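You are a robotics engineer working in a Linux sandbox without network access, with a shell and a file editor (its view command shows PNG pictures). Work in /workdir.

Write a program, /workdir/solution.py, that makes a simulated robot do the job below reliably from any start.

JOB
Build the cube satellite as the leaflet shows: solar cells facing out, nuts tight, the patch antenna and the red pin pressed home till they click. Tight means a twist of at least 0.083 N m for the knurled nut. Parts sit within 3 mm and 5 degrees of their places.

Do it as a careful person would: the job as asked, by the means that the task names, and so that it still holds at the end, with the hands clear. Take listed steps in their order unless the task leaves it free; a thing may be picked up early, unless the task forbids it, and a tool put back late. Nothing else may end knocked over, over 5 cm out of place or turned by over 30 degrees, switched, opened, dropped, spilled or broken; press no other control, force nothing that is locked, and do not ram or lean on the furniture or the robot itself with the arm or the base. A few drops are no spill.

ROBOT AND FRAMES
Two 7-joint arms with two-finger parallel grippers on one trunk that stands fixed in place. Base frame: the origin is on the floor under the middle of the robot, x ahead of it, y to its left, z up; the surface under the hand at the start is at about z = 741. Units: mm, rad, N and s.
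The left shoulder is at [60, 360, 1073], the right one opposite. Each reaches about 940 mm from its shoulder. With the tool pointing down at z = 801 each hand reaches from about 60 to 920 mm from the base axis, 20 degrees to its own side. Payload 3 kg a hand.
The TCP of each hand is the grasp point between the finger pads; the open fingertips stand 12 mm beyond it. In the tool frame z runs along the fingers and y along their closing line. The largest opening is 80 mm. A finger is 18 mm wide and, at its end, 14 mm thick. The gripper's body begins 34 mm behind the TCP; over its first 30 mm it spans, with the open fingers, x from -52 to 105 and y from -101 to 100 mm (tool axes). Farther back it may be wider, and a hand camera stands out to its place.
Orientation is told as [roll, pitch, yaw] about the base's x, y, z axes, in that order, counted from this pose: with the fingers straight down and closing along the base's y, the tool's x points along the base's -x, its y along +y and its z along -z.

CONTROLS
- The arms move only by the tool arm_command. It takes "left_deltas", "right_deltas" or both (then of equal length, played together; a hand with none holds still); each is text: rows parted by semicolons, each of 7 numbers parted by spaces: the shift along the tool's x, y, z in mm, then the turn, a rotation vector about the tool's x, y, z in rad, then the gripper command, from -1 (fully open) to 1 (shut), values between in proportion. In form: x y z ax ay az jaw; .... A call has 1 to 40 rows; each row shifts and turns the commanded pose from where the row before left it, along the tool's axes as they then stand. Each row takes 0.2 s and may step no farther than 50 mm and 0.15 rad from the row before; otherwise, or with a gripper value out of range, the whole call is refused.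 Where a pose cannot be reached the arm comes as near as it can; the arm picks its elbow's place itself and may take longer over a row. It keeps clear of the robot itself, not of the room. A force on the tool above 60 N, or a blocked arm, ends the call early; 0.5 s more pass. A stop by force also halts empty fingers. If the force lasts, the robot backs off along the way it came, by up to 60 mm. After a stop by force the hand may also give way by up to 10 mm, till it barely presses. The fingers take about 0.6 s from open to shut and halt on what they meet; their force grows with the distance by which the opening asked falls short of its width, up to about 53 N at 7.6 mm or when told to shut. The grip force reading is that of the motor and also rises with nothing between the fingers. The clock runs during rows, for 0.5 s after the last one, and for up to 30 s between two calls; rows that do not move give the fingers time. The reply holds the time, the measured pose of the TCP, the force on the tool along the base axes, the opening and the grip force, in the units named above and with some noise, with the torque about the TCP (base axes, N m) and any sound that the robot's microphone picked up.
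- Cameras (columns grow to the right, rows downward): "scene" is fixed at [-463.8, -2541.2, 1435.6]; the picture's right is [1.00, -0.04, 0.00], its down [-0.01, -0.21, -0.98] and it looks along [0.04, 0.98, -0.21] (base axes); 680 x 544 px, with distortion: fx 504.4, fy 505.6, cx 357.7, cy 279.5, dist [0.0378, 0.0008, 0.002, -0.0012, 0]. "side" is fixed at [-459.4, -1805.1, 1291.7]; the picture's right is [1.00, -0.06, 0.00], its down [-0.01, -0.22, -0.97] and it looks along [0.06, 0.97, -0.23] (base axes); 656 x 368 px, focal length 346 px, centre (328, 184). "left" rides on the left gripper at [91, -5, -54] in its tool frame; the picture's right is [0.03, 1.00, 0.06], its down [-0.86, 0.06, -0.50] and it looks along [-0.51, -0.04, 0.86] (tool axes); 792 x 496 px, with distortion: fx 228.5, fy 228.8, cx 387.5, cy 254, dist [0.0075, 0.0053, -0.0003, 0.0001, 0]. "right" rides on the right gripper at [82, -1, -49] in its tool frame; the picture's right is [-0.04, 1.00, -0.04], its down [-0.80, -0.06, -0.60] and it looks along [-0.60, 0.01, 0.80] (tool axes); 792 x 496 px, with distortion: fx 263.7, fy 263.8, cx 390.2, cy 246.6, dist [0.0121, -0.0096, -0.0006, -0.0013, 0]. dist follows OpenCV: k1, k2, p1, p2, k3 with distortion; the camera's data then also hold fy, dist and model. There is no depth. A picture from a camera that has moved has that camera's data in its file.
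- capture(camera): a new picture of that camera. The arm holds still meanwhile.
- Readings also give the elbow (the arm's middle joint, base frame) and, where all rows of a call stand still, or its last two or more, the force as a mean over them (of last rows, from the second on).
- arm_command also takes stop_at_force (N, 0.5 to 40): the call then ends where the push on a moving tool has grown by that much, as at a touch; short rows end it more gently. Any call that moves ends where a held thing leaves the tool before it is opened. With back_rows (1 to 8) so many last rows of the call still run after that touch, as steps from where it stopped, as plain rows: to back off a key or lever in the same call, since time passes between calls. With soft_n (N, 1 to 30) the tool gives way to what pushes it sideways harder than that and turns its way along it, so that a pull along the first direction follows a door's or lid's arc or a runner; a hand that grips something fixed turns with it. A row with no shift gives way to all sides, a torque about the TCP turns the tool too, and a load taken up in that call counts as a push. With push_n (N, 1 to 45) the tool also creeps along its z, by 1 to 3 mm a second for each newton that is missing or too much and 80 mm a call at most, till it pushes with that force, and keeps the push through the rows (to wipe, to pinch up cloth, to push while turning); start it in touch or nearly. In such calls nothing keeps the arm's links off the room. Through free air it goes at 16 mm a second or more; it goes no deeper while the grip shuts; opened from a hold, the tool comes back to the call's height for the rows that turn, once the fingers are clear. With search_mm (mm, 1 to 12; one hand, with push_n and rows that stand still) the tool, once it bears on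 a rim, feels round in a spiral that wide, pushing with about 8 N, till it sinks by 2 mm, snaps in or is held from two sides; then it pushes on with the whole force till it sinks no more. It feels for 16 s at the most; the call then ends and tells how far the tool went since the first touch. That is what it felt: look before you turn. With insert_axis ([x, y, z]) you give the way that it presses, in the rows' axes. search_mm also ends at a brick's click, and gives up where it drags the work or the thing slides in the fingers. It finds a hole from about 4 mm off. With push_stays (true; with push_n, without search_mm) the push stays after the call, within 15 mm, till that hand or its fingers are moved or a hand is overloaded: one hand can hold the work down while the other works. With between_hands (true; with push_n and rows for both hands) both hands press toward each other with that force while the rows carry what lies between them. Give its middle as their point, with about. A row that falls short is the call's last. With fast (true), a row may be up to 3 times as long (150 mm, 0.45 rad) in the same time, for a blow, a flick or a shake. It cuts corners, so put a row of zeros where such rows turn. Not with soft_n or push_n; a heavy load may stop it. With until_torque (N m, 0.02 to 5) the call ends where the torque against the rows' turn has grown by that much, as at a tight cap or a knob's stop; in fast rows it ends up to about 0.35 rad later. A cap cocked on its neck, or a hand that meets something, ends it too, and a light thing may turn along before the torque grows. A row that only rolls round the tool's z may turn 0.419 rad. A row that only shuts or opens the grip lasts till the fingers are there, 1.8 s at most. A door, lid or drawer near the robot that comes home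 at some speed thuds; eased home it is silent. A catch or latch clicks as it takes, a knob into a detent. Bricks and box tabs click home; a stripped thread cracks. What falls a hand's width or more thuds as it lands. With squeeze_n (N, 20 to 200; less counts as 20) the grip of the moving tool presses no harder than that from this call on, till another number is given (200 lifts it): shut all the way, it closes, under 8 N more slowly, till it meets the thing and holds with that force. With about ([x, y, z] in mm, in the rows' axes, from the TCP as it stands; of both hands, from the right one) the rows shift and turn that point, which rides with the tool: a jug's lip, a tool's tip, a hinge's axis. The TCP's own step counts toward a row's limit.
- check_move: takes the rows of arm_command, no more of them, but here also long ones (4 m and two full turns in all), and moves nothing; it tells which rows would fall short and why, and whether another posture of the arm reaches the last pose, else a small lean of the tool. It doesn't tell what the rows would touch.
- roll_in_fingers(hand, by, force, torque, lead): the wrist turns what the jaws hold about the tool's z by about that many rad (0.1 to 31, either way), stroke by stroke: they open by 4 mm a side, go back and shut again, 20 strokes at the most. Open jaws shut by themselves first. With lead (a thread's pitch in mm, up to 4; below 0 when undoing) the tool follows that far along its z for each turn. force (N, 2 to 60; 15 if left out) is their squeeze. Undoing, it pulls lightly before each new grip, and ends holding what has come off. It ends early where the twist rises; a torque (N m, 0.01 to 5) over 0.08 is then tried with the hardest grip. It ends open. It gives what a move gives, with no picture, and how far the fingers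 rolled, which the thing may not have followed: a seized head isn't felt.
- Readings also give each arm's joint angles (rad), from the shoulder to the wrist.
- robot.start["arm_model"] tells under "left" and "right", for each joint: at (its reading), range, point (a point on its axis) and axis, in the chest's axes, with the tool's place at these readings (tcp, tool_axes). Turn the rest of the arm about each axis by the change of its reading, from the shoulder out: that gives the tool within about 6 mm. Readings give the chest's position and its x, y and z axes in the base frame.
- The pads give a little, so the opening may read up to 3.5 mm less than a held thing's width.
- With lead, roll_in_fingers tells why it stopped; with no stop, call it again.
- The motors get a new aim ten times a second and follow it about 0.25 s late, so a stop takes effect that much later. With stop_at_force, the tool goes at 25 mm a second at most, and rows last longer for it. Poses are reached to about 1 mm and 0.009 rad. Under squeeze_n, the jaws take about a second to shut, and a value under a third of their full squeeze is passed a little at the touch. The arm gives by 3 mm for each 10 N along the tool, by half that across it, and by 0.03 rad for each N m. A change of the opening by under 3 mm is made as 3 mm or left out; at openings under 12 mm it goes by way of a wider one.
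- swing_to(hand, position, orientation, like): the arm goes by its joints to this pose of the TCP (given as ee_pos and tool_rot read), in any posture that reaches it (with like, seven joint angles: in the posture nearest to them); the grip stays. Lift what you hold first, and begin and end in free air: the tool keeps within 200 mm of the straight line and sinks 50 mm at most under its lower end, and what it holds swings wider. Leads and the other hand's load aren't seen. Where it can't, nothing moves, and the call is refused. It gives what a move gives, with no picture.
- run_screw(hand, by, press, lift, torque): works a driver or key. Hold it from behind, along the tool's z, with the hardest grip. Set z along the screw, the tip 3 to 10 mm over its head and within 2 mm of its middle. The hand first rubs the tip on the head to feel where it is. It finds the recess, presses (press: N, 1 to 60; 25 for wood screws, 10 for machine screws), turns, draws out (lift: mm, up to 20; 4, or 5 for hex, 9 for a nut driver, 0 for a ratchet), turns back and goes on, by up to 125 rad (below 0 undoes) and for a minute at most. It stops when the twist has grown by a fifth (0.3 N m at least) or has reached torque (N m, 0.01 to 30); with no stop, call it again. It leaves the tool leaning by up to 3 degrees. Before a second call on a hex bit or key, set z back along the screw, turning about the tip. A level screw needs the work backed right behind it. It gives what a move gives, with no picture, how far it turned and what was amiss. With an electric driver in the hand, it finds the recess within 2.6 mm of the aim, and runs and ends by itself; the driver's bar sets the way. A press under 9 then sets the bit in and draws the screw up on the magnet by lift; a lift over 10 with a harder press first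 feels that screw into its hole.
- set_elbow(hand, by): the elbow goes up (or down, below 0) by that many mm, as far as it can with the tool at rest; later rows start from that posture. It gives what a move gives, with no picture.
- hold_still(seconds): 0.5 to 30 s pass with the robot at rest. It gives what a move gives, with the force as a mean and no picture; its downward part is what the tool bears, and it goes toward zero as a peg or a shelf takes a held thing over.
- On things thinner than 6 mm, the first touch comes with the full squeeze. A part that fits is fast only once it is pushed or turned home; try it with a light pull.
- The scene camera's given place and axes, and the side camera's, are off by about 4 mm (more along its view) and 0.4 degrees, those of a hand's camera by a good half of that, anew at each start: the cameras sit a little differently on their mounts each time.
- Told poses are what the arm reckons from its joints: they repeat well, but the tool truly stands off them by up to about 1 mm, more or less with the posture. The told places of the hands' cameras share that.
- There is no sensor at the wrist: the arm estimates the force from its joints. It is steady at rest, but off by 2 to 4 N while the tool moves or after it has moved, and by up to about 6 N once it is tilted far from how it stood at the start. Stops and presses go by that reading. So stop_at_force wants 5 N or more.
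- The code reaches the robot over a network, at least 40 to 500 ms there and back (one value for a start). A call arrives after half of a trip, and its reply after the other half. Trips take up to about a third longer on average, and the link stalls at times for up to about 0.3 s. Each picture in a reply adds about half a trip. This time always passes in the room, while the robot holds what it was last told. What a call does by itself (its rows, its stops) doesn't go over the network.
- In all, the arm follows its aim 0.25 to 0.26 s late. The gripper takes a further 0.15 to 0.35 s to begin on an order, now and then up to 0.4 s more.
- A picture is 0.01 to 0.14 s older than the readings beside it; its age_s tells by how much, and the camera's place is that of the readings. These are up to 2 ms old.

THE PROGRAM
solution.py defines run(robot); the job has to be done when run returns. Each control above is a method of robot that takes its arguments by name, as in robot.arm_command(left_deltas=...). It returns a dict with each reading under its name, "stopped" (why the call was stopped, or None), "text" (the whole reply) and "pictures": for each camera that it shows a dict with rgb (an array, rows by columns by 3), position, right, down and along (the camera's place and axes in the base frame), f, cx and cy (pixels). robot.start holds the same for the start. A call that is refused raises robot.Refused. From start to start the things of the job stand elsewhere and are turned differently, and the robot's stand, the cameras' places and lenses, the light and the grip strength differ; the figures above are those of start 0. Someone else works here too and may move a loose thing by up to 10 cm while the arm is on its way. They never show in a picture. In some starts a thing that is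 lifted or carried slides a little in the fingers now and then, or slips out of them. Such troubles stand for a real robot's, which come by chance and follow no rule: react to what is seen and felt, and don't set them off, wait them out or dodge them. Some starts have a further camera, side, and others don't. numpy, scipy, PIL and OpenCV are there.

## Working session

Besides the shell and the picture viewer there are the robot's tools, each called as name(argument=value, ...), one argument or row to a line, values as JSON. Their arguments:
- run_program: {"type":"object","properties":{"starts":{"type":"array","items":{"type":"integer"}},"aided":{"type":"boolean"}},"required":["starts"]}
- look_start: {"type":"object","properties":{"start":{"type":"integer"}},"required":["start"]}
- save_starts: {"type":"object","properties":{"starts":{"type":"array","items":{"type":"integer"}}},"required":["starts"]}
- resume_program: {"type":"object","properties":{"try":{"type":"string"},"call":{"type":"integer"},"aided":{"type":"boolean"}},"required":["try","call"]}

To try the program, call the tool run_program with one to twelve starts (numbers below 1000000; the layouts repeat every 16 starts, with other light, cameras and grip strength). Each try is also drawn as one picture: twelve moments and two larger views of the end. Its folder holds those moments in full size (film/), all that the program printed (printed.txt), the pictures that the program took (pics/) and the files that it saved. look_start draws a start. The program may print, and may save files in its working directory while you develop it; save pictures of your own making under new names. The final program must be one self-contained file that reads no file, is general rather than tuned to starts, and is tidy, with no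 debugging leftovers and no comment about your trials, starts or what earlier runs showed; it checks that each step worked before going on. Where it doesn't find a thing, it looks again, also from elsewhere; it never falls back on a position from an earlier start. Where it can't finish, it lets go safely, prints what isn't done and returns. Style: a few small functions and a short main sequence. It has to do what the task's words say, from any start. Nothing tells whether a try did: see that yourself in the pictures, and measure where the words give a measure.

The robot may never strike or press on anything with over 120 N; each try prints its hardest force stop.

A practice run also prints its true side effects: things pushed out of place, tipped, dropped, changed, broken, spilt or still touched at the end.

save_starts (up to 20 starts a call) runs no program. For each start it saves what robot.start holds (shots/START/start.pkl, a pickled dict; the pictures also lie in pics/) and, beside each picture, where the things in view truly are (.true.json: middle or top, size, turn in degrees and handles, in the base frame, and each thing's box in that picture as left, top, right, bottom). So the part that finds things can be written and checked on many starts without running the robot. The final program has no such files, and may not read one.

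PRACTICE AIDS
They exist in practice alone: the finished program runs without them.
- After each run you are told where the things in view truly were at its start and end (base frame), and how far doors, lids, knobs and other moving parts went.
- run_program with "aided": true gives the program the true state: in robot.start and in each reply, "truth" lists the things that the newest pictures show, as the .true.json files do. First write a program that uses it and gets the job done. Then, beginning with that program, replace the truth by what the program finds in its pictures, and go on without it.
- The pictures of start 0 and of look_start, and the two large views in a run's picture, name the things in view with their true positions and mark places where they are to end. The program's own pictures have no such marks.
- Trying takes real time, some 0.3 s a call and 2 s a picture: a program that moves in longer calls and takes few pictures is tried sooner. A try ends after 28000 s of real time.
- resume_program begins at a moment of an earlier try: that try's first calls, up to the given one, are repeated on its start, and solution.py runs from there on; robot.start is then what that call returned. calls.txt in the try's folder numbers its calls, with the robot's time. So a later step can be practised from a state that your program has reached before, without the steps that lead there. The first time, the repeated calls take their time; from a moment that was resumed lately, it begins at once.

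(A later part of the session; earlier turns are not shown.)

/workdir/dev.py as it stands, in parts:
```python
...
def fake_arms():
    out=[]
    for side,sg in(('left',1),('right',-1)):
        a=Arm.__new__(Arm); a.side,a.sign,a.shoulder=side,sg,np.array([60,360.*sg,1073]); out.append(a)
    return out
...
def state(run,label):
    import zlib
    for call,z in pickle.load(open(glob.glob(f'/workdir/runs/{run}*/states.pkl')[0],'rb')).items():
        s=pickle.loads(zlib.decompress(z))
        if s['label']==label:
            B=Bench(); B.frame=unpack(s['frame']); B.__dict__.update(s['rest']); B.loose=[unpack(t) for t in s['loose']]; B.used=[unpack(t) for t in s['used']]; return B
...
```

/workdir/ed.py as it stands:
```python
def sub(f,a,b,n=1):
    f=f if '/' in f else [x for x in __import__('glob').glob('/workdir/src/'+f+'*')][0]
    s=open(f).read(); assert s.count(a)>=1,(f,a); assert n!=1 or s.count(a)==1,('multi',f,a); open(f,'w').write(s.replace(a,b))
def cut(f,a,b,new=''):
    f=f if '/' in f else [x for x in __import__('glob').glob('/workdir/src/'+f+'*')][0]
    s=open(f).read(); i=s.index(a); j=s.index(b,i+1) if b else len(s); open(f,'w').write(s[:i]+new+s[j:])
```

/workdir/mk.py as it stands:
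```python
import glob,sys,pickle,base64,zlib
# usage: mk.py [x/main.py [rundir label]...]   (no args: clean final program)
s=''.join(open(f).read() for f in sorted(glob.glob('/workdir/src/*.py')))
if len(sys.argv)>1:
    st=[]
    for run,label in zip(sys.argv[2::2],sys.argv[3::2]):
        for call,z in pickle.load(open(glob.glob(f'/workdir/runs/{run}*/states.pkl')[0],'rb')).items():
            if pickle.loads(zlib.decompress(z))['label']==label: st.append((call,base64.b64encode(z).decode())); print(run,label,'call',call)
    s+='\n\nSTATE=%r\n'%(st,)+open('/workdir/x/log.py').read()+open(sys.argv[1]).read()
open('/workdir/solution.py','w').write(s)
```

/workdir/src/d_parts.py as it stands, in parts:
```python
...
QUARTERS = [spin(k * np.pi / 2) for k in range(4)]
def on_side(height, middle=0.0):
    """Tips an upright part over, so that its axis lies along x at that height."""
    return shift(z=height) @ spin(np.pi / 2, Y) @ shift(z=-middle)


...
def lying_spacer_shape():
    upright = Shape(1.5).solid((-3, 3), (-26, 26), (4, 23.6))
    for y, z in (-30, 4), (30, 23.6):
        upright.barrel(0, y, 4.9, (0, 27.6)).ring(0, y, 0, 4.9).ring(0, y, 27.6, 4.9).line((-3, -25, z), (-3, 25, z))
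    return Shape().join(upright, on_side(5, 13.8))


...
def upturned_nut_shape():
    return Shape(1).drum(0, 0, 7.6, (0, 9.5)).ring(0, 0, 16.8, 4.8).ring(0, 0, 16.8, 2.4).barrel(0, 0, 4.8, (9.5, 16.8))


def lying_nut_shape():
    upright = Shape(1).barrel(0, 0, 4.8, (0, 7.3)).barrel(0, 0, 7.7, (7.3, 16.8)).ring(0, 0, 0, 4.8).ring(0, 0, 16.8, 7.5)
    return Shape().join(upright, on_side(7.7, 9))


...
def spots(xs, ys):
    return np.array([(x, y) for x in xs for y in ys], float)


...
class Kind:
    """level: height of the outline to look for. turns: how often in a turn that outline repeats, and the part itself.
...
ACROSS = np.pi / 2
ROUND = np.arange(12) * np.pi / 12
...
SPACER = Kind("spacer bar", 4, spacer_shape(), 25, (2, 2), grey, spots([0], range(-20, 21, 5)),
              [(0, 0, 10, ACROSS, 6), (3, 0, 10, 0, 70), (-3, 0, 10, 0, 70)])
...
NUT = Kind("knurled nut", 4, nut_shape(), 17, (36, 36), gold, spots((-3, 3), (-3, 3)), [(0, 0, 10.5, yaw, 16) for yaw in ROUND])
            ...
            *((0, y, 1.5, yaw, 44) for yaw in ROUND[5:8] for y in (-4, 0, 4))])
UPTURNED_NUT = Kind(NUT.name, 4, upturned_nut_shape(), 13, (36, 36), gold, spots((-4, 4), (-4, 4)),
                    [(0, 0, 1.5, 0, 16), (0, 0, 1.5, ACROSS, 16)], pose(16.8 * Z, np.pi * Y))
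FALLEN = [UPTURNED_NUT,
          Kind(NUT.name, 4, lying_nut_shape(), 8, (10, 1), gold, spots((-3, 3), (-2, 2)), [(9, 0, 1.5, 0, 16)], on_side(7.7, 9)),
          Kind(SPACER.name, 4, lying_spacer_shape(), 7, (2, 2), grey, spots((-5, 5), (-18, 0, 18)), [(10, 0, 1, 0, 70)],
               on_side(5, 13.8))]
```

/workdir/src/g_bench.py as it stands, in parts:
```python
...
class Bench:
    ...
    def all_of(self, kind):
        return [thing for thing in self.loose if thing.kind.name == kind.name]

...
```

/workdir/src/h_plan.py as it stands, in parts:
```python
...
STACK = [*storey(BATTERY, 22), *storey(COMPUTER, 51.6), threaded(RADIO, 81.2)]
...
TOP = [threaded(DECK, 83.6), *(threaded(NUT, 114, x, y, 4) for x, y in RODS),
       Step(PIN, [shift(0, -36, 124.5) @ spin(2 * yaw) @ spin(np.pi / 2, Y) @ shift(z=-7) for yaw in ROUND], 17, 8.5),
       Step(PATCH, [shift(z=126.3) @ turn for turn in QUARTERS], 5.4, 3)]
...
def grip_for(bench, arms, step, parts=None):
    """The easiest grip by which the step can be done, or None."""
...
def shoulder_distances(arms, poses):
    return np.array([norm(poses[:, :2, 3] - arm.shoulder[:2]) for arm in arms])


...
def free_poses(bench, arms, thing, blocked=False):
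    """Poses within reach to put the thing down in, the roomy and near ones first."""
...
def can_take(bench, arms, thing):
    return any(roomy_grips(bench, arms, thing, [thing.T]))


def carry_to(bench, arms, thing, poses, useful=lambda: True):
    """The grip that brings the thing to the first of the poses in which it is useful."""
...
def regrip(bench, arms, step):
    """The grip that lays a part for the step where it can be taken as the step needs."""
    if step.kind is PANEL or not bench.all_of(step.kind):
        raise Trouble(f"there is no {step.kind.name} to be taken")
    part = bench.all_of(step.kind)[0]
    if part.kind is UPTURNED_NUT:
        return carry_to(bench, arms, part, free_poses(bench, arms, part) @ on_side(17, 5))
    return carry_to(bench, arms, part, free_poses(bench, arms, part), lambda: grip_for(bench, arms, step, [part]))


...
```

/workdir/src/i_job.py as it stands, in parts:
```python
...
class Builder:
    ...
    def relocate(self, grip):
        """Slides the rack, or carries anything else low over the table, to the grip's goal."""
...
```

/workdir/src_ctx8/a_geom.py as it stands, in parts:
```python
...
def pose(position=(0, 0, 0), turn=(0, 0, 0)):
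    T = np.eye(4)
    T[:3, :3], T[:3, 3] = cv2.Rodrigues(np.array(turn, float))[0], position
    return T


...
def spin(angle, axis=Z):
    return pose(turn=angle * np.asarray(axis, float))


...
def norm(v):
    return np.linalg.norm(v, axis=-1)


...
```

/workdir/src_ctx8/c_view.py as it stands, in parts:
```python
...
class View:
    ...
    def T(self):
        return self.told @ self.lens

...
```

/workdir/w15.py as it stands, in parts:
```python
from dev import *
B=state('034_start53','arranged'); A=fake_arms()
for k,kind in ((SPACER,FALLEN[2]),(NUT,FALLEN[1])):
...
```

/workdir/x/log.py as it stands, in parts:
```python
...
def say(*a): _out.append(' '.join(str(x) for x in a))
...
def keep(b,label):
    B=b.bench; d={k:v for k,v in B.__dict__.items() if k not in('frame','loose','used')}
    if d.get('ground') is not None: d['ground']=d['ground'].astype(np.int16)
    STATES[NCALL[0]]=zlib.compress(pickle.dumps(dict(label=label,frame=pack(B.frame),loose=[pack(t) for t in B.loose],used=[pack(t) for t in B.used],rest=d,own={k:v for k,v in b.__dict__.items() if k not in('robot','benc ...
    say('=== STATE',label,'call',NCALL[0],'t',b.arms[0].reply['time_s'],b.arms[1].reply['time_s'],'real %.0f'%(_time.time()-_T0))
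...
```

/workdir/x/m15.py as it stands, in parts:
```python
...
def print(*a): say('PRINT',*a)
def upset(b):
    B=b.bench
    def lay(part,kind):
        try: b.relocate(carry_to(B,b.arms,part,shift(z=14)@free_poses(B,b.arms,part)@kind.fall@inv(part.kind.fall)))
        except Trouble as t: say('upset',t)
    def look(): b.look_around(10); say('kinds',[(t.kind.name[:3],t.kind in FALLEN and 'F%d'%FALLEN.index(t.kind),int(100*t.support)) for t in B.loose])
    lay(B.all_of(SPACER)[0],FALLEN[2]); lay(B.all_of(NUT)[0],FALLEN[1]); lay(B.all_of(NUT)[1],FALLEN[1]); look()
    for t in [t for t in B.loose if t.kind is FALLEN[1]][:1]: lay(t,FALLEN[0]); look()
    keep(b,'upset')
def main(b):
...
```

```bash
cd /workdir && export OMP_NUM_THREADS=1 && python3 - <<'E'
from ed import *
sub('h_plan','free_poses(bench, arms, part) @ on_side(17, 5))','free_poses(bench, arms, part) @ pose(16 * Z, 1.1 * Y))')
sub('h_plan','''"""The grip that lays a part for the step where it can be taken as the step needs."""''','''"""The grip that lays a part for the step where it can be taken as the step needs, or tips an upturned nut over."""''')
E
cat > u7.py <<'E'
from dev import *
import time
A=fake_arms(); rng=np.random.default_rng(0)
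for label,step,kind in (('step0',STACK[1],FALLEN[2]),('step11',TOP[1],FALLEN[1]),('step13',TOP[3],FALLEN[1]),('step11',TOP[1],FALLEN[0])):
  o=[]; t0=time.time()
  for run in ('035_start55','035_start54','034_start53','034_start56'):
    for _ in range(5):
        B=state(run,label); parts=B.all_of(kind); part=parts[0]
        for p in parts[1:]: B.loose.remove(p)
        P=free_poses(B,A,part); part.T=P[rng.integers(len(P))]@spin(rng.random()); part.kind=kind; part.shape=kind.shape
        if grip_for(B,A,step): o.append('ok'); continue
        try: regrip(B,A,step); o.append('re')
        except Trouble: o.append('NO')
  print(label,FALLEN.index(kind),*o,'%.0fs'%(time.time()-t0),flush=True)
E
timeout 550 python3 u7.py
```

```text
step0 2 NO re re re NO re NO re re re ok re ok re re re re NO ok re 3s
step11 1 re re ok NO ok re re NO NO NO re ok re re ok ok NO NO re ok 3s
step13 1 NO re re ok ok ok ok ok re NO ok re NO re ok NO re ok re re 2s
step11 0 re re NO re re re re NO re re NO NO NO re NO re re re NO re 13s
```

```bash
cd /workdir && export OMP_NUM_THREADS=1 && python3 - <<'E'
from ed import *
cut('d_parts','UPTURNED_NUT = Kind(',None,'''UPTURNED_NUT = Kind(NUT.name, 4, upturned_nut_shape(), 13, (36, 36), gold, spots((-4, 4), (-4, 4)),
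                    [(0, 0, 1.5, yaw, 16) for yaw in ROUND[::3]], pose(16.8 * Z, np.pi * Y))
LYING_NUT = Kind(NUT.name, 4, lying_nut_shape(), 8, (10, 1), gold, spots((-3, 3), (-2, 2)),
                 [(9, 0, 1.5, 0, 16), *((1, 0, 1.5, yaw, 22) for yaw in ROUND[3::3])], on_side(7.7, 9))
LYING_SPACER = Kind(SPACER.name, 4, lying_spacer_shape(), 7, (2, 2), grey, spots((-5, 5), (-18, 0, 18)),
                    [(10, 0, 1, 0, 70), (0, 0, 1, ACROSS, 20)], on_side(5, 13.8))
FALLEN = UPTURNED_NUT, LYING_NUT, LYING_SPACER
''')
sub('h_plan','''        return carry_to(bench, arms, part, free_poses(bench, arms, part) @ pose(16 * Z, 1.1 * Y))
''','''        tipped = free_poses(bench, arms, part)[:150] @ pose(16 * Z, 1.1 * Y)
        return carry_to(bench, arms, part, [T @ quarter for T in tipped for quarter in QUARTERS])
''')
sub('/workdir/u7.py',"o.append('NO')","o.append('NO(%d,%.0f,%.0f)'%(can_take(B,A,part),norm((part.T-B.frame.T)[:2,3]),shoulder_distances(A,part.T[None]).min()))")
E
timeout 550 python3 u7.py
```

```text
step0 2 NO(0,459,713) re re re NO(0,347,814) re re re re re ok re ok re re re re NO(0,163,833) ok re 3s
step11 1 re re ok re ok re re re re NO(0,145,829) re ok re re ok ok re re re ok 5s
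step13 1 re re re ok ok ok ok ok re NO(0,92,671) ok re re re ok re re ok re re 5s
step11 0 re re re re re re re NO(1,151,813) re re NO(0,101,694) re re re re re re re re re 9s
```

```bash
cd /workdir && export OMP_NUM_THREADS=1 && python3 - <<'E'
from ed import *
cut('/workdir/x/m15.py','    def lay(','    def look()','''    def lay(parts):
        for h,part in product((6,11,16,22),parts):
            try: g=carry_to(B,b.arms,part,free_poses(B,b.arms,part)[:120]@pose(h*Z,1.1*Y))
            except Trouble: continue
            try: b.relocate(g)
            except Trouble as t: say('upset',t)
            return
        say('upset impossible')
''')
cut('/workdir/x/m15.py','    lay(B.all_of(SPACER)',"    keep(b,'upset')",'''    lay(B.all_of(NUT)); lay([t for t in B.all_of(NUT) if t.T[2,2]>.9]); lay(B.all_of(SPACER)); look()
    lay([t for t in B.loose if t.kind is LYING_NUT]); look()
''')
E
python3 mk.py x/m15.py
```

```text
(no output)
```

run_program(
  starts=[55,57,58,59],
  aided=true,
)

```text
start 55: the program ran to its end; ended at 1317 s after 477 calls; force stops 0; side effects: none; picture: runs/037_start55/film.png
truly, at the start (base frame, mm): satellite frame middle [631.0, -86.0, 799.0], turned 95.0 degrees; battery board middle [661.0, 323.0, 756.0], turned -1.0 degrees; spacer bar middle [772.0, -315.0, 756.0], turned -109.0 degrees; spacer bar middle [741.0, -334.0, 756.0], turned 54.0 degrees; computer board middle [814.0, 192.0, 756.0], turned 31.0 degrees; spacer bar middle [749.0, -372.0, 756.0], turned 87.0 degrees; spacer bar middle [734.0, -421.0, 756.0], turned 50.0 degrees; radio board middle [684.0, 164.0, 750.0], turned -176.0 degrees; antenna deck middle [790.0, 310.0, 765.0], turned 59.0 degrees; solar panel middle [816.0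, -54.0, 787.0], turned -108.0 degrees; solar panel middle [847.0, -64.0, 787.0], turned -108.0 degrees; solar panel middle [878.0, -74.0, 787.0], turned -108.0 degrees; solar panel middle [910.0, -84.0, 787.0], turned -108.0 degrees; knurled nut middle [695.0, -298.0, 751.0], turned -40.0 degrees; knurled nut middle [669.0, -309.0, 751.0], turned -7.0 degrees; knurled nut middle [689.0, -363.0, 751.0], turned 106.0 degrees
truly, at the end (base frame, mm): satellite frame middle [642.0, -9.0, 799.0], turned 79.0 degrees; battery board middle [642.0, -8.0, 773.0], turned 79.0 degrees; spacer bar middle [636.0, -39.0, 802.0], turned -100.0 degrees; computer board middle [642.0, -9.0, 801.0], turned 79.0 degrees; radio board middle [642.0, -9.0, 823.0], turned 79.0 degrees; antenna deck middle [642.0, -9.0, 841.0], turned 79.0 degrees; solar panel middle [651.0, 35.0, 799.0], turned 169.0 degrees; solar panel middle [599.0, 0.0, 799.0], turned -101.0 degrees; solar panel middle [634.0, -52.0, 799.0], turned -11.0 degrees; solar panel middle [685.0, -17.0, 799.0], turned 79.0 degrees; knurled nut middle [663.0, -45.0, 858.0], turned 40.0 degrees; knurled nut middle [676.0, -527.0, 746.0], turned -51.0 degrees; knurled nut middle [616.0, 28.0, 858.0], turned -175.0 degrees; knurled nut middle [608.0, -34.0, 858.0], turned -134.0 degrees; patch antenna middle [624.0, -362.0, 748.0], turned -179.0 degrees; safety pin middle [858.0, -377.0, 745.0], turned -88.0 degrees
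STOPPED the troubles do not end

start 57: the program ran to its end; ended at 1034 s after 332 calls; force stops 0; side effects: none; picture: runs/037_start57/film.png
truly, at the start (base frame, mm): satellite frame middle [668.0, -30.0, 799.0], turned -138.0 degrees; battery board middle [821.0, 232.0, 754.0], turned 103.0 degrees; spacer bar middle [851.0, -318.0, 753.0], turned 110.0 degrees; spacer bar middle [865.0, -360.0, 753.0], turned 91.0 degrees; computer board middle [688.0, 375.0, 754.0], turned -58.0 degrees; spacer bar middle [830.0, -399.0, 753.0], turned 89.0 degrees; spacer bar middle [822.0, -445.0, 753.0], turned 123.0 degrees; radio board middle [692.0, 229.0, 747.0], turned -86.0 degrees; antenna deck middle [846.0, 389.0, 764.0], turned -55.0 degrees; solar panel middle [804.0, -186.0, 787.0], turned -98.0 degrees; solar panel middle [839.0, -191.0, 787.0], turned -98.0 degrees; solar panel middle [873.0, -196.0, 787.0], turned -98.0 degrees; solar panel middle [907.0, -200.0, 787.0], turned -98.0 degrees; knurled nut middle [796.0, -293.0, 748.0], turned -28.0 degrees; knurled nut middle [767.0, -350.0, 748.0], turned 14.0 degrees; knurled nut middle [774.0, -399.0, 748.0], turned -45.0 degrees
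truly, at the end (base frame, mm): satellite frame middle [630.0, -60.0, 799.0], turned 177.0 degrees; battery board middle [630.0, -60.0, 772.0], turned 177.0 degrees; spacer bar middle [633.0, -58.0, 785.0], turned -138.0 degrees; spacer bar middle [597.0, -62.0, 773.0], turned 177.0 degrees; computer board middle [629.0, -61.0, 805.0], turned 176.0 degrees; spacer bar middle [662.0, -62.0, 808.0], turned -4.0 degrees; radio board middle [692.0, 229.0, 747.0], turned -86.0 degrees; antenna deck middle [846.0, 389.0, 764.0], turned -55.0 degrees; solar panel middle [794.0, -128.0, 787.0], turned -146.0 degrees; solar panel middle [814.0, -157.0, 787.0], turned -146.0 degrees; solar panel middle [834.0, -185.0, 787.0], turned -146.0 degrees; solar panel middle [854.0, -214.0, 787.0], turned -146.0 degrees; knurled nut middle [796.0, -293.0, 748.0], turned -28.0 degrees; knurled nut middle [767.0, -350.0, 748.0], turned 14.0 degrees; knurled nut middle [710.0, -512.0, 743.0], turned -168.0 degrees; knurled nut middle [676.0, -580.0, 743.0], turned 96.0 degrees
STOPPED the troubles do not end

start 58: the program ran to its end; ended at 1431 s after 471 calls; force stops 0; side effects: none; picture: runs/037_start58/film.png
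truly, at the start (base frame, mm): satellite frame middle [717.0, 72.0, 796.0], turned -101.0 degrees; battery board middle [780.0, 251.0, 751.0], turned -86.0 degrees; spacer bar middle [857.0, -320.0, 751.0], turned -123.0 degrees; spacer bar middle [834.0, -350.0, 751.0], turned -122.0 degrees; computer board middle [692.0, 400.0, 751.0], turned 179.0 degrees; spacer bar middle [811.0, -393.0, 751.0], turned -126.0 degrees; spacer bar middle [772.0, -408.0, 751.0], turned 59.0 degrees; radio board middle [643.0, 295.0, 745.0], turned -98.0 degrees; antenna deck middle [829.0, 391.0, 761.0], turned 132.0 degrees; solar panel middle [723.0, -111.0, 784.0], turned -92.0 degrees; solar panel middle [757.0, -112.0, 784.0], turned -92.0 degrees; solar panel middle [792.0, -113.0, 784.0], turned -92.0 degrees; solar panel middle [827.0, -114.0, 784.0], turned -92.0 degrees; knurled nut middle [777.0, -273.0, 745.0], turned 1.0 degrees; knurled nut middle [766.0, -300.0, 745.0], turned -43.0 degrees; knurled nut middle [740.0, -325.0, 745.0], turned -89.0 degrees
truly, at the end (base frame, mm): satellite frame middle [658.0, 49.0, 796.0], turned -86.0 degrees; battery board middle [659.0, 49.0, 769.0], turned -86.0 degrees; spacer bar middle [665.0, 16.0, 800.0], turned 95.0 degrees; spacer bar middle [656.0, 81.0, 800.0], turned 94.0 degrees; computer board middle [659.0, 48.0, 799.0], turned -86.0 degrees; spacer bar middle [665.0, 17.0, 770.0], turned 94.0 degrees; spacer bar middle [656.0, 81.0, 770.0], turned -86.0 degrees; radio board middle [659.0, 48.0, 822.0], turned -86.0 degrees; antenna deck middle [659.0, 49.0, 840.0], turned -86.0 degrees; solar panel middle [612.0, 45.0, 796.0], turned -86.0 degrees; solar panel middle [662.0, 3.0, 796.0], turned 4.0 degrees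; solar panel middle [655.0, 95.0, 796.0], turned -176.0 degrees; solar panel middle [705.0, 52.0, 796.0], turned 94.0 degrees; knurled nut middle [695.0, 19.0, 859.0], turned -84.0 degrees; knurled nut middle [686.0, 84.0, 859.0], turned 52.0 degrees; knurled nut middle [635.0, 14.0, 859.0], turned 16.0 degrees
STOPPED the troubles do not end

start 59: the program ran to its end; ended at 1193 s after 477 calls; force stops 0; side effects: none; picture: runs/037_start59/film.png
truly, at the start (base frame, mm): satellite frame middle [695.0, 53.0, 813.0], turned -28.0 degrees; battery board middle [675.0, 418.0, 768.0], turned 26.0 degrees; spacer bar middle [828.0, -247.0, 767.0], turned 86.0 degrees; spacer bar middle [860.0, -290.0, 767.0], turned -98.0 degrees; computer board middle [823.0, 264.0, 768.0], turned 37.0 degrees; spacer bar middle [851.0, -328.0, 767.0], turned -89.0 degrees; spacer bar middle [868.0, -370.0, 767.0], turned -113.0 degrees; radio board middle [686.0, 281.0, 761.0], turned -168.0 degrees; antenna deck middle [840.0, 411.0, 778.0], turned -49.0 degrees; solar panel middle [713.0, -125.0, 801.0], turned -88.0 degrees; solar panel middle [748.0, -124.0, 801.0], turned -88.0 degrees; solar panel middle [783.0, -123.0, 801.0], turned -88.0 degrees; solar panel middle [818.0, -121.0, 801.0], turned -88.0 degrees; knurled nut middle [766.0, -266.0, 761.0], turned -64.0 degrees; knurled nut middle [783.0, -302.0, 761.0], turned 151.0 degrees; knurled nut middle [775.0, -340.0, 761.0], turned -162.0 degrees
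truly, at the end (base frame, mm): satellite frame middle [660.0, 42.0, 813.0], turned 3.0 degrees; battery board middle [659.0, 42.0, 786.0], turned 3.0 degrees; spacer bar middle [626.0, 40.0, 787.0], turned -177.0 degrees; spacer bar middle [693.0, 47.0, 787.0], turned 3.0 degrees; computer board middle [659.0, 42.0, 815.0], turned 3.0 degrees; spacer bar middle [692.0, 48.0, 817.0], turned -177.0 degrees; spacer bar middle [626.0, 41.0, 817.0], turned 3.0 degrees; radio board middle [660.0, 42.0, 839.0], turned 3.0 degrees; antenna deck middle [660.0, 42.0, 857.0], turned 3.0 degrees; solar panel middle [662.0, -5.0, 813.0], turned 3.0 degrees; solar panel middle [657.0, 89.0, 813.0], turned -177.0 degrees; solar panel middle [613.0, 40.0, 813.0], turned -87.0 degrees; solar panel middle [706.0, 44.0, 813.0], turned 93.0 degrees; knurled nut middle [691.0, 78.0, 876.0], turned -62.0 degrees; knurled nut middle [627.0, -331.0, 757.0], turned 92.0 degrees; knurled nut middle [769.0, -469.0, 757.0], turned 2.0 degrees
STOPPED the troubles do not end
```

```bash
cd /workdir; for d in runs/037*; do echo $d; grep -E "^kinds|^upset" $d/log.txt | sed "s/, False//g; s/[(',)]//g" | cut -c1-200; grep -E "^PRINT|STATE" $d/log.txt | grep -v "Not done" | awk '/STATE/{s=$3; next} {sub(/PRINT (Trouble: )?/,""); printf "[%s] %s; ", s, $0} END{print ""}'; done
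```

```text
runs/037_start55
upset the knurled nut is not where it was expected
upset the knurled nut is not where it was expected
upset the spacer bar is not where it was expected
kinds [rac 92 ant 73 rad 71 bat 68 com 73 pat 71 knu 74 knu 70 knu 63 knu F1 51 spa 71 spa 67 spa 50 spa F2 42 red 69]
upset impossible
kinds [rac 91 ant 74 rad 74 bat 67 com 73 pat 69 knu 75 knu 73 knu F1 57 knu F1 54 spa 77 spa 76 spa 70 spa F2 44 red 72]
[upset] the battery board is not where it was expected; [step13] the knurled nut is not where it was expected; [step13] the knurled nut is not where it was expected; [step14] the knurled nut is not where it was expected; [step14] the knurled nut is not where it was expected; [step14] the knurled nut is not where it was expected; [step14] the knurled nut is not where it was expected; [step14] the knurled nut is not where it was expected; [step14] the knurled nut is not where it was expected; [step14] STOPPED the troubles do not end; 
runs/037_start57
upset the knurled nut is not where it was expected
upset the spacer bar is not where it was expected
kinds [rac 78 ant 61 rad 63 bat 58 com 66 pat 63 knu 69 knu 68 knu F1 67 knu F1 43 spa 70 spa 67 spa 66 spa F2 67 red 73]
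upset the knurled nut is not where it was expected
kinds [rac 84 ant 61 rad 63 bat 57 com 65 pat 61 knu 71 knu 69 knu F1 60 knu F1 50 spa 69 spa 67 spa 65 spa F2 67 red 74]
[step1] a thing slipped from the fingers; [step4] there is no spacer bar to be taken; [step4] there is no spacer bar to be taken; [step4] there is no spacer bar to be taken; [step4] there is no spacer bar to be taken; [step4] there is no spacer bar to be taken; [step4] there is no spacer bar to be taken; [step4] STOPPED the troubles do not end; 
runs/037_start58
upset the knurled nut is not where it was expected
upset the spacer bar is not where it was expected
kinds [rac 75 ant 63 rad 70 bat 67 com 73 pat 57 knu 73 knu 73 knu F1 49 knu F1 56 spa 67 spa 54 spa 52 spa F2 60 red 56]
upset the knurled nut is not where it was expected
kinds [rac 80 ant 65 rad 72 bat 65 com 75 pat 58 knu 76 knu 74 knu F1 53 knu F1 46 spa 62 spa 54 spa F2 60 spa 50 red 52]
[] a red pin is not to be seen; [] a red pin is not to be seen; [step15] there is no way to bring the red pin to a better place; [step15] there is no way to bring the red pin to a better place; [step15] there is no way to bring the red pin to a better place; [step15] there is no way to bring the red pin to a better place; [step15] there is no way to bring the red pin to a better place; [step15] there is no way to bring the red pin to a better place; [step15] STOPPED the troubles do not end; 
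runs/037_start59
upset the knurled nut is not where it was expected
upset the knurled nut is not where it was expected
upset the spacer bar is not where it was expected
kinds [ant 56 rad 61 bat 57 com 58 pat 53 knu 52 knu 51 knu F1 42 knu F1 42 spa 62 spa 59 spa 52 spa F2 57 red 40]
upset the knurled nut is not where it was expected
kinds [ant 56 rad 59 bat 55 com 58 pat 51 knu 60 knu 57 knu F1 49 knu F1 60 spa 70 spa 69 spa 69 spa F2 56 red 46]
[step6] the rack is not to be seen; [step7] a thing slipped from the fingers; [step8] a thing slipped from the fingers; [step13] the knurled nut is not where it was expected; [step13] the knurled nut is not where it was expected; [step13] the knurled nut is not where it was expected; [step13] the knurled nut is not where it was expected; [step13] the knurled nut is not where it was expected; [step13] the knurled nut is not where it was expected; [step13] STOPPED the troubles do not end; 
```

```bash
cd /workdir && ls && wc -l src/*.py && cat sm.sh tr.sh cs.sh
```

```text
benches.pkl
big.py
bundle.py
cal0.pkl
cal0b.pkl
cal0l.pkl
cals.pkl
cals2.pkl
cs.sh
d1.py
dev.py
e1.py
ed.py
lg.sh
lib0.py
mk.py
o1.txt
o2.txt
ov.py
pics
runs
sec.sh
shots
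sm.sh
solution.py
src
src_ctx3
src_ctx4
src_ctx5
src_ctx6
src_ctx7
src_ctx8
start0
t1.py
t10.py
t11.py
t12.py
t13.py
t14.py
t2.py
t3.py
t4.py
t5.py
t6.py
t7.py
t8.py
t9.py
tr.sh
truth_all.txt
u1.py
u2.py
u3.py
u4.py
u5.py
u6.py
u7.py
v
vis0.py
w1.py
w10.py
w11.py
w12.py
w13.py
w14.py
w15.py
w16.py
w17.py
w2.py
w3.py
w4.py
w5.py
w6.py
w7.py
w8.py
w9.py
x
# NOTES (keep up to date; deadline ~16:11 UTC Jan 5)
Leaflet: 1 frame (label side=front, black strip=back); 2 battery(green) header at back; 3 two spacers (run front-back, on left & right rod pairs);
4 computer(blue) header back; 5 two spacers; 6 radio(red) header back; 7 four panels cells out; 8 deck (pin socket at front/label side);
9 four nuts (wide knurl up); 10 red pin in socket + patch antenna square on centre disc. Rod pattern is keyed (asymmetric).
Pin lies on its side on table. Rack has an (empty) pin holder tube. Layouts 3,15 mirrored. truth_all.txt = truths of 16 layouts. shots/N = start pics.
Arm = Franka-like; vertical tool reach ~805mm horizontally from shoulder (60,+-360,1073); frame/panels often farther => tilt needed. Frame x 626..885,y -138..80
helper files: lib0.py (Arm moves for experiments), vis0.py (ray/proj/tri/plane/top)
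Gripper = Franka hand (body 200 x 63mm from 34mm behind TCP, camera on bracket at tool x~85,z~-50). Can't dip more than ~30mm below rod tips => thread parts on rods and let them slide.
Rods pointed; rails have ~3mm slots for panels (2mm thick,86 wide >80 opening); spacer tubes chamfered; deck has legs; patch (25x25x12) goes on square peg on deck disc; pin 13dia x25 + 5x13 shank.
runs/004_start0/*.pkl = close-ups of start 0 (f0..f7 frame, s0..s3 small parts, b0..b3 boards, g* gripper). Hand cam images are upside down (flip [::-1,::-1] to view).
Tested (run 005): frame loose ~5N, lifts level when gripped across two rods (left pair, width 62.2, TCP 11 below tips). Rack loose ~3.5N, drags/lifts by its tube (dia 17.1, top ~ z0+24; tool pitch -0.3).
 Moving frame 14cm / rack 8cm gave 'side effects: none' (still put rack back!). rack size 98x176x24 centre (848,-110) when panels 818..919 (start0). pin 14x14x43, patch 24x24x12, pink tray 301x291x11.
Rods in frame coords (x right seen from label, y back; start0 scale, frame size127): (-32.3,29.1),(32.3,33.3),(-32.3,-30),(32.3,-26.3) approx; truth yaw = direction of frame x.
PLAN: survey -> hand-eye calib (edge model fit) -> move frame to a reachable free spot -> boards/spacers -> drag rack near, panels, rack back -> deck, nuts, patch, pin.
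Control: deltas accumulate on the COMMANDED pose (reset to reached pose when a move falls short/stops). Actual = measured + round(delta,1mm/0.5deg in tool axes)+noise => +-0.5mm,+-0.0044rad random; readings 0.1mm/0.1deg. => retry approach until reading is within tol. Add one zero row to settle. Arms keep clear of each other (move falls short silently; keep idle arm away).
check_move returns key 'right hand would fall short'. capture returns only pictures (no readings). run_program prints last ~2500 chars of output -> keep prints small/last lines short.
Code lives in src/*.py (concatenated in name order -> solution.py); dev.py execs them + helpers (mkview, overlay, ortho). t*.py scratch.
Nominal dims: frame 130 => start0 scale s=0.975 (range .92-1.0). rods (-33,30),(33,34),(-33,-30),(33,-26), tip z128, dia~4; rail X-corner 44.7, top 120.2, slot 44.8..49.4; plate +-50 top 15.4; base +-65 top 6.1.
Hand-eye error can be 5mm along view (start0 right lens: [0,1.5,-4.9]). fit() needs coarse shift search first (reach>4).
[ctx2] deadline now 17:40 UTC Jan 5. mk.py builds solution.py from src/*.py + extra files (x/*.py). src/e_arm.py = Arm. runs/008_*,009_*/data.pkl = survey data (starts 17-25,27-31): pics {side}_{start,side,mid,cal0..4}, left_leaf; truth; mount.
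run_program output costs ~1.2k tokens per start. ~48 s per start for 15 pictures.
   74 src/a_geom.py
  100 src/b_shape.py
  168 src/c_view.py
  203 src/d_parts.py
  160 src/e_arm.py
  103 src/f_find.py
  147 src/g_bench.py
  291 src/h_plan.py
  385 src/i_job.py
 1631 total
#!/bin/bash
# sm.sh runprefix : one-line summary per try
for d in runs/$1*; do echo "$(basename $d): $(grep -E "^PRINT|STATE|Trouble|Error|Refused" $d/log.txt | grep -v "raise " | awk '/STATE/{s=$3; t=$NF; next} {sub(/PRINT (Looking again, as )?/,""); sub(/<run_path>./,""); printf "[%s] %s; ", s, $0} END{print "real",t}' | cut -c1-420)"; done
#!/bin/bash
# tr.sh run before [maxcount] : context before each trouble
grep -m ${3:-3} -B $2 "^PRINT" runs/$1*/log.txt | grep -v "^#[0-9]* view" | sed -e "s/ arm_//; s/{'stop_at_force': \([0-9]*\)}/sf\1/; s/ Tz [-0-9.]*//; s/stopped in row/row/" | tr -s ' ' | cut -c1-${4:-190}
#!/bin/bash
# cs.sh run fromlabel tolabel [width]: compact log section; of a series of like fits only the best
sed -n "/STATE $2 /,/STATE $3 /p" runs/$1*/log.txt | sed -e "s/ arm_//; s/{'stop_at_force': \([0-9]*\)}/sf\1/; s/ Tz [-0-9.]*//; s/stopped in row/row/; s/stops so far.*N//" | tr -s ' ' | grep -v "^#[0-9]* view\|File \|^ *~\|^ *self\|^ *raise" | awk '/^ fit/{split($0,a,"sup "); s=substr(a[2],1,4); if($3!=who && line){print line; line=""; best=0}; who=$3; if(s>=best){best=s; line=$0}; next} {if(line) print line; line=""; best=0; print}' | cut -c1-${4:-150}
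```

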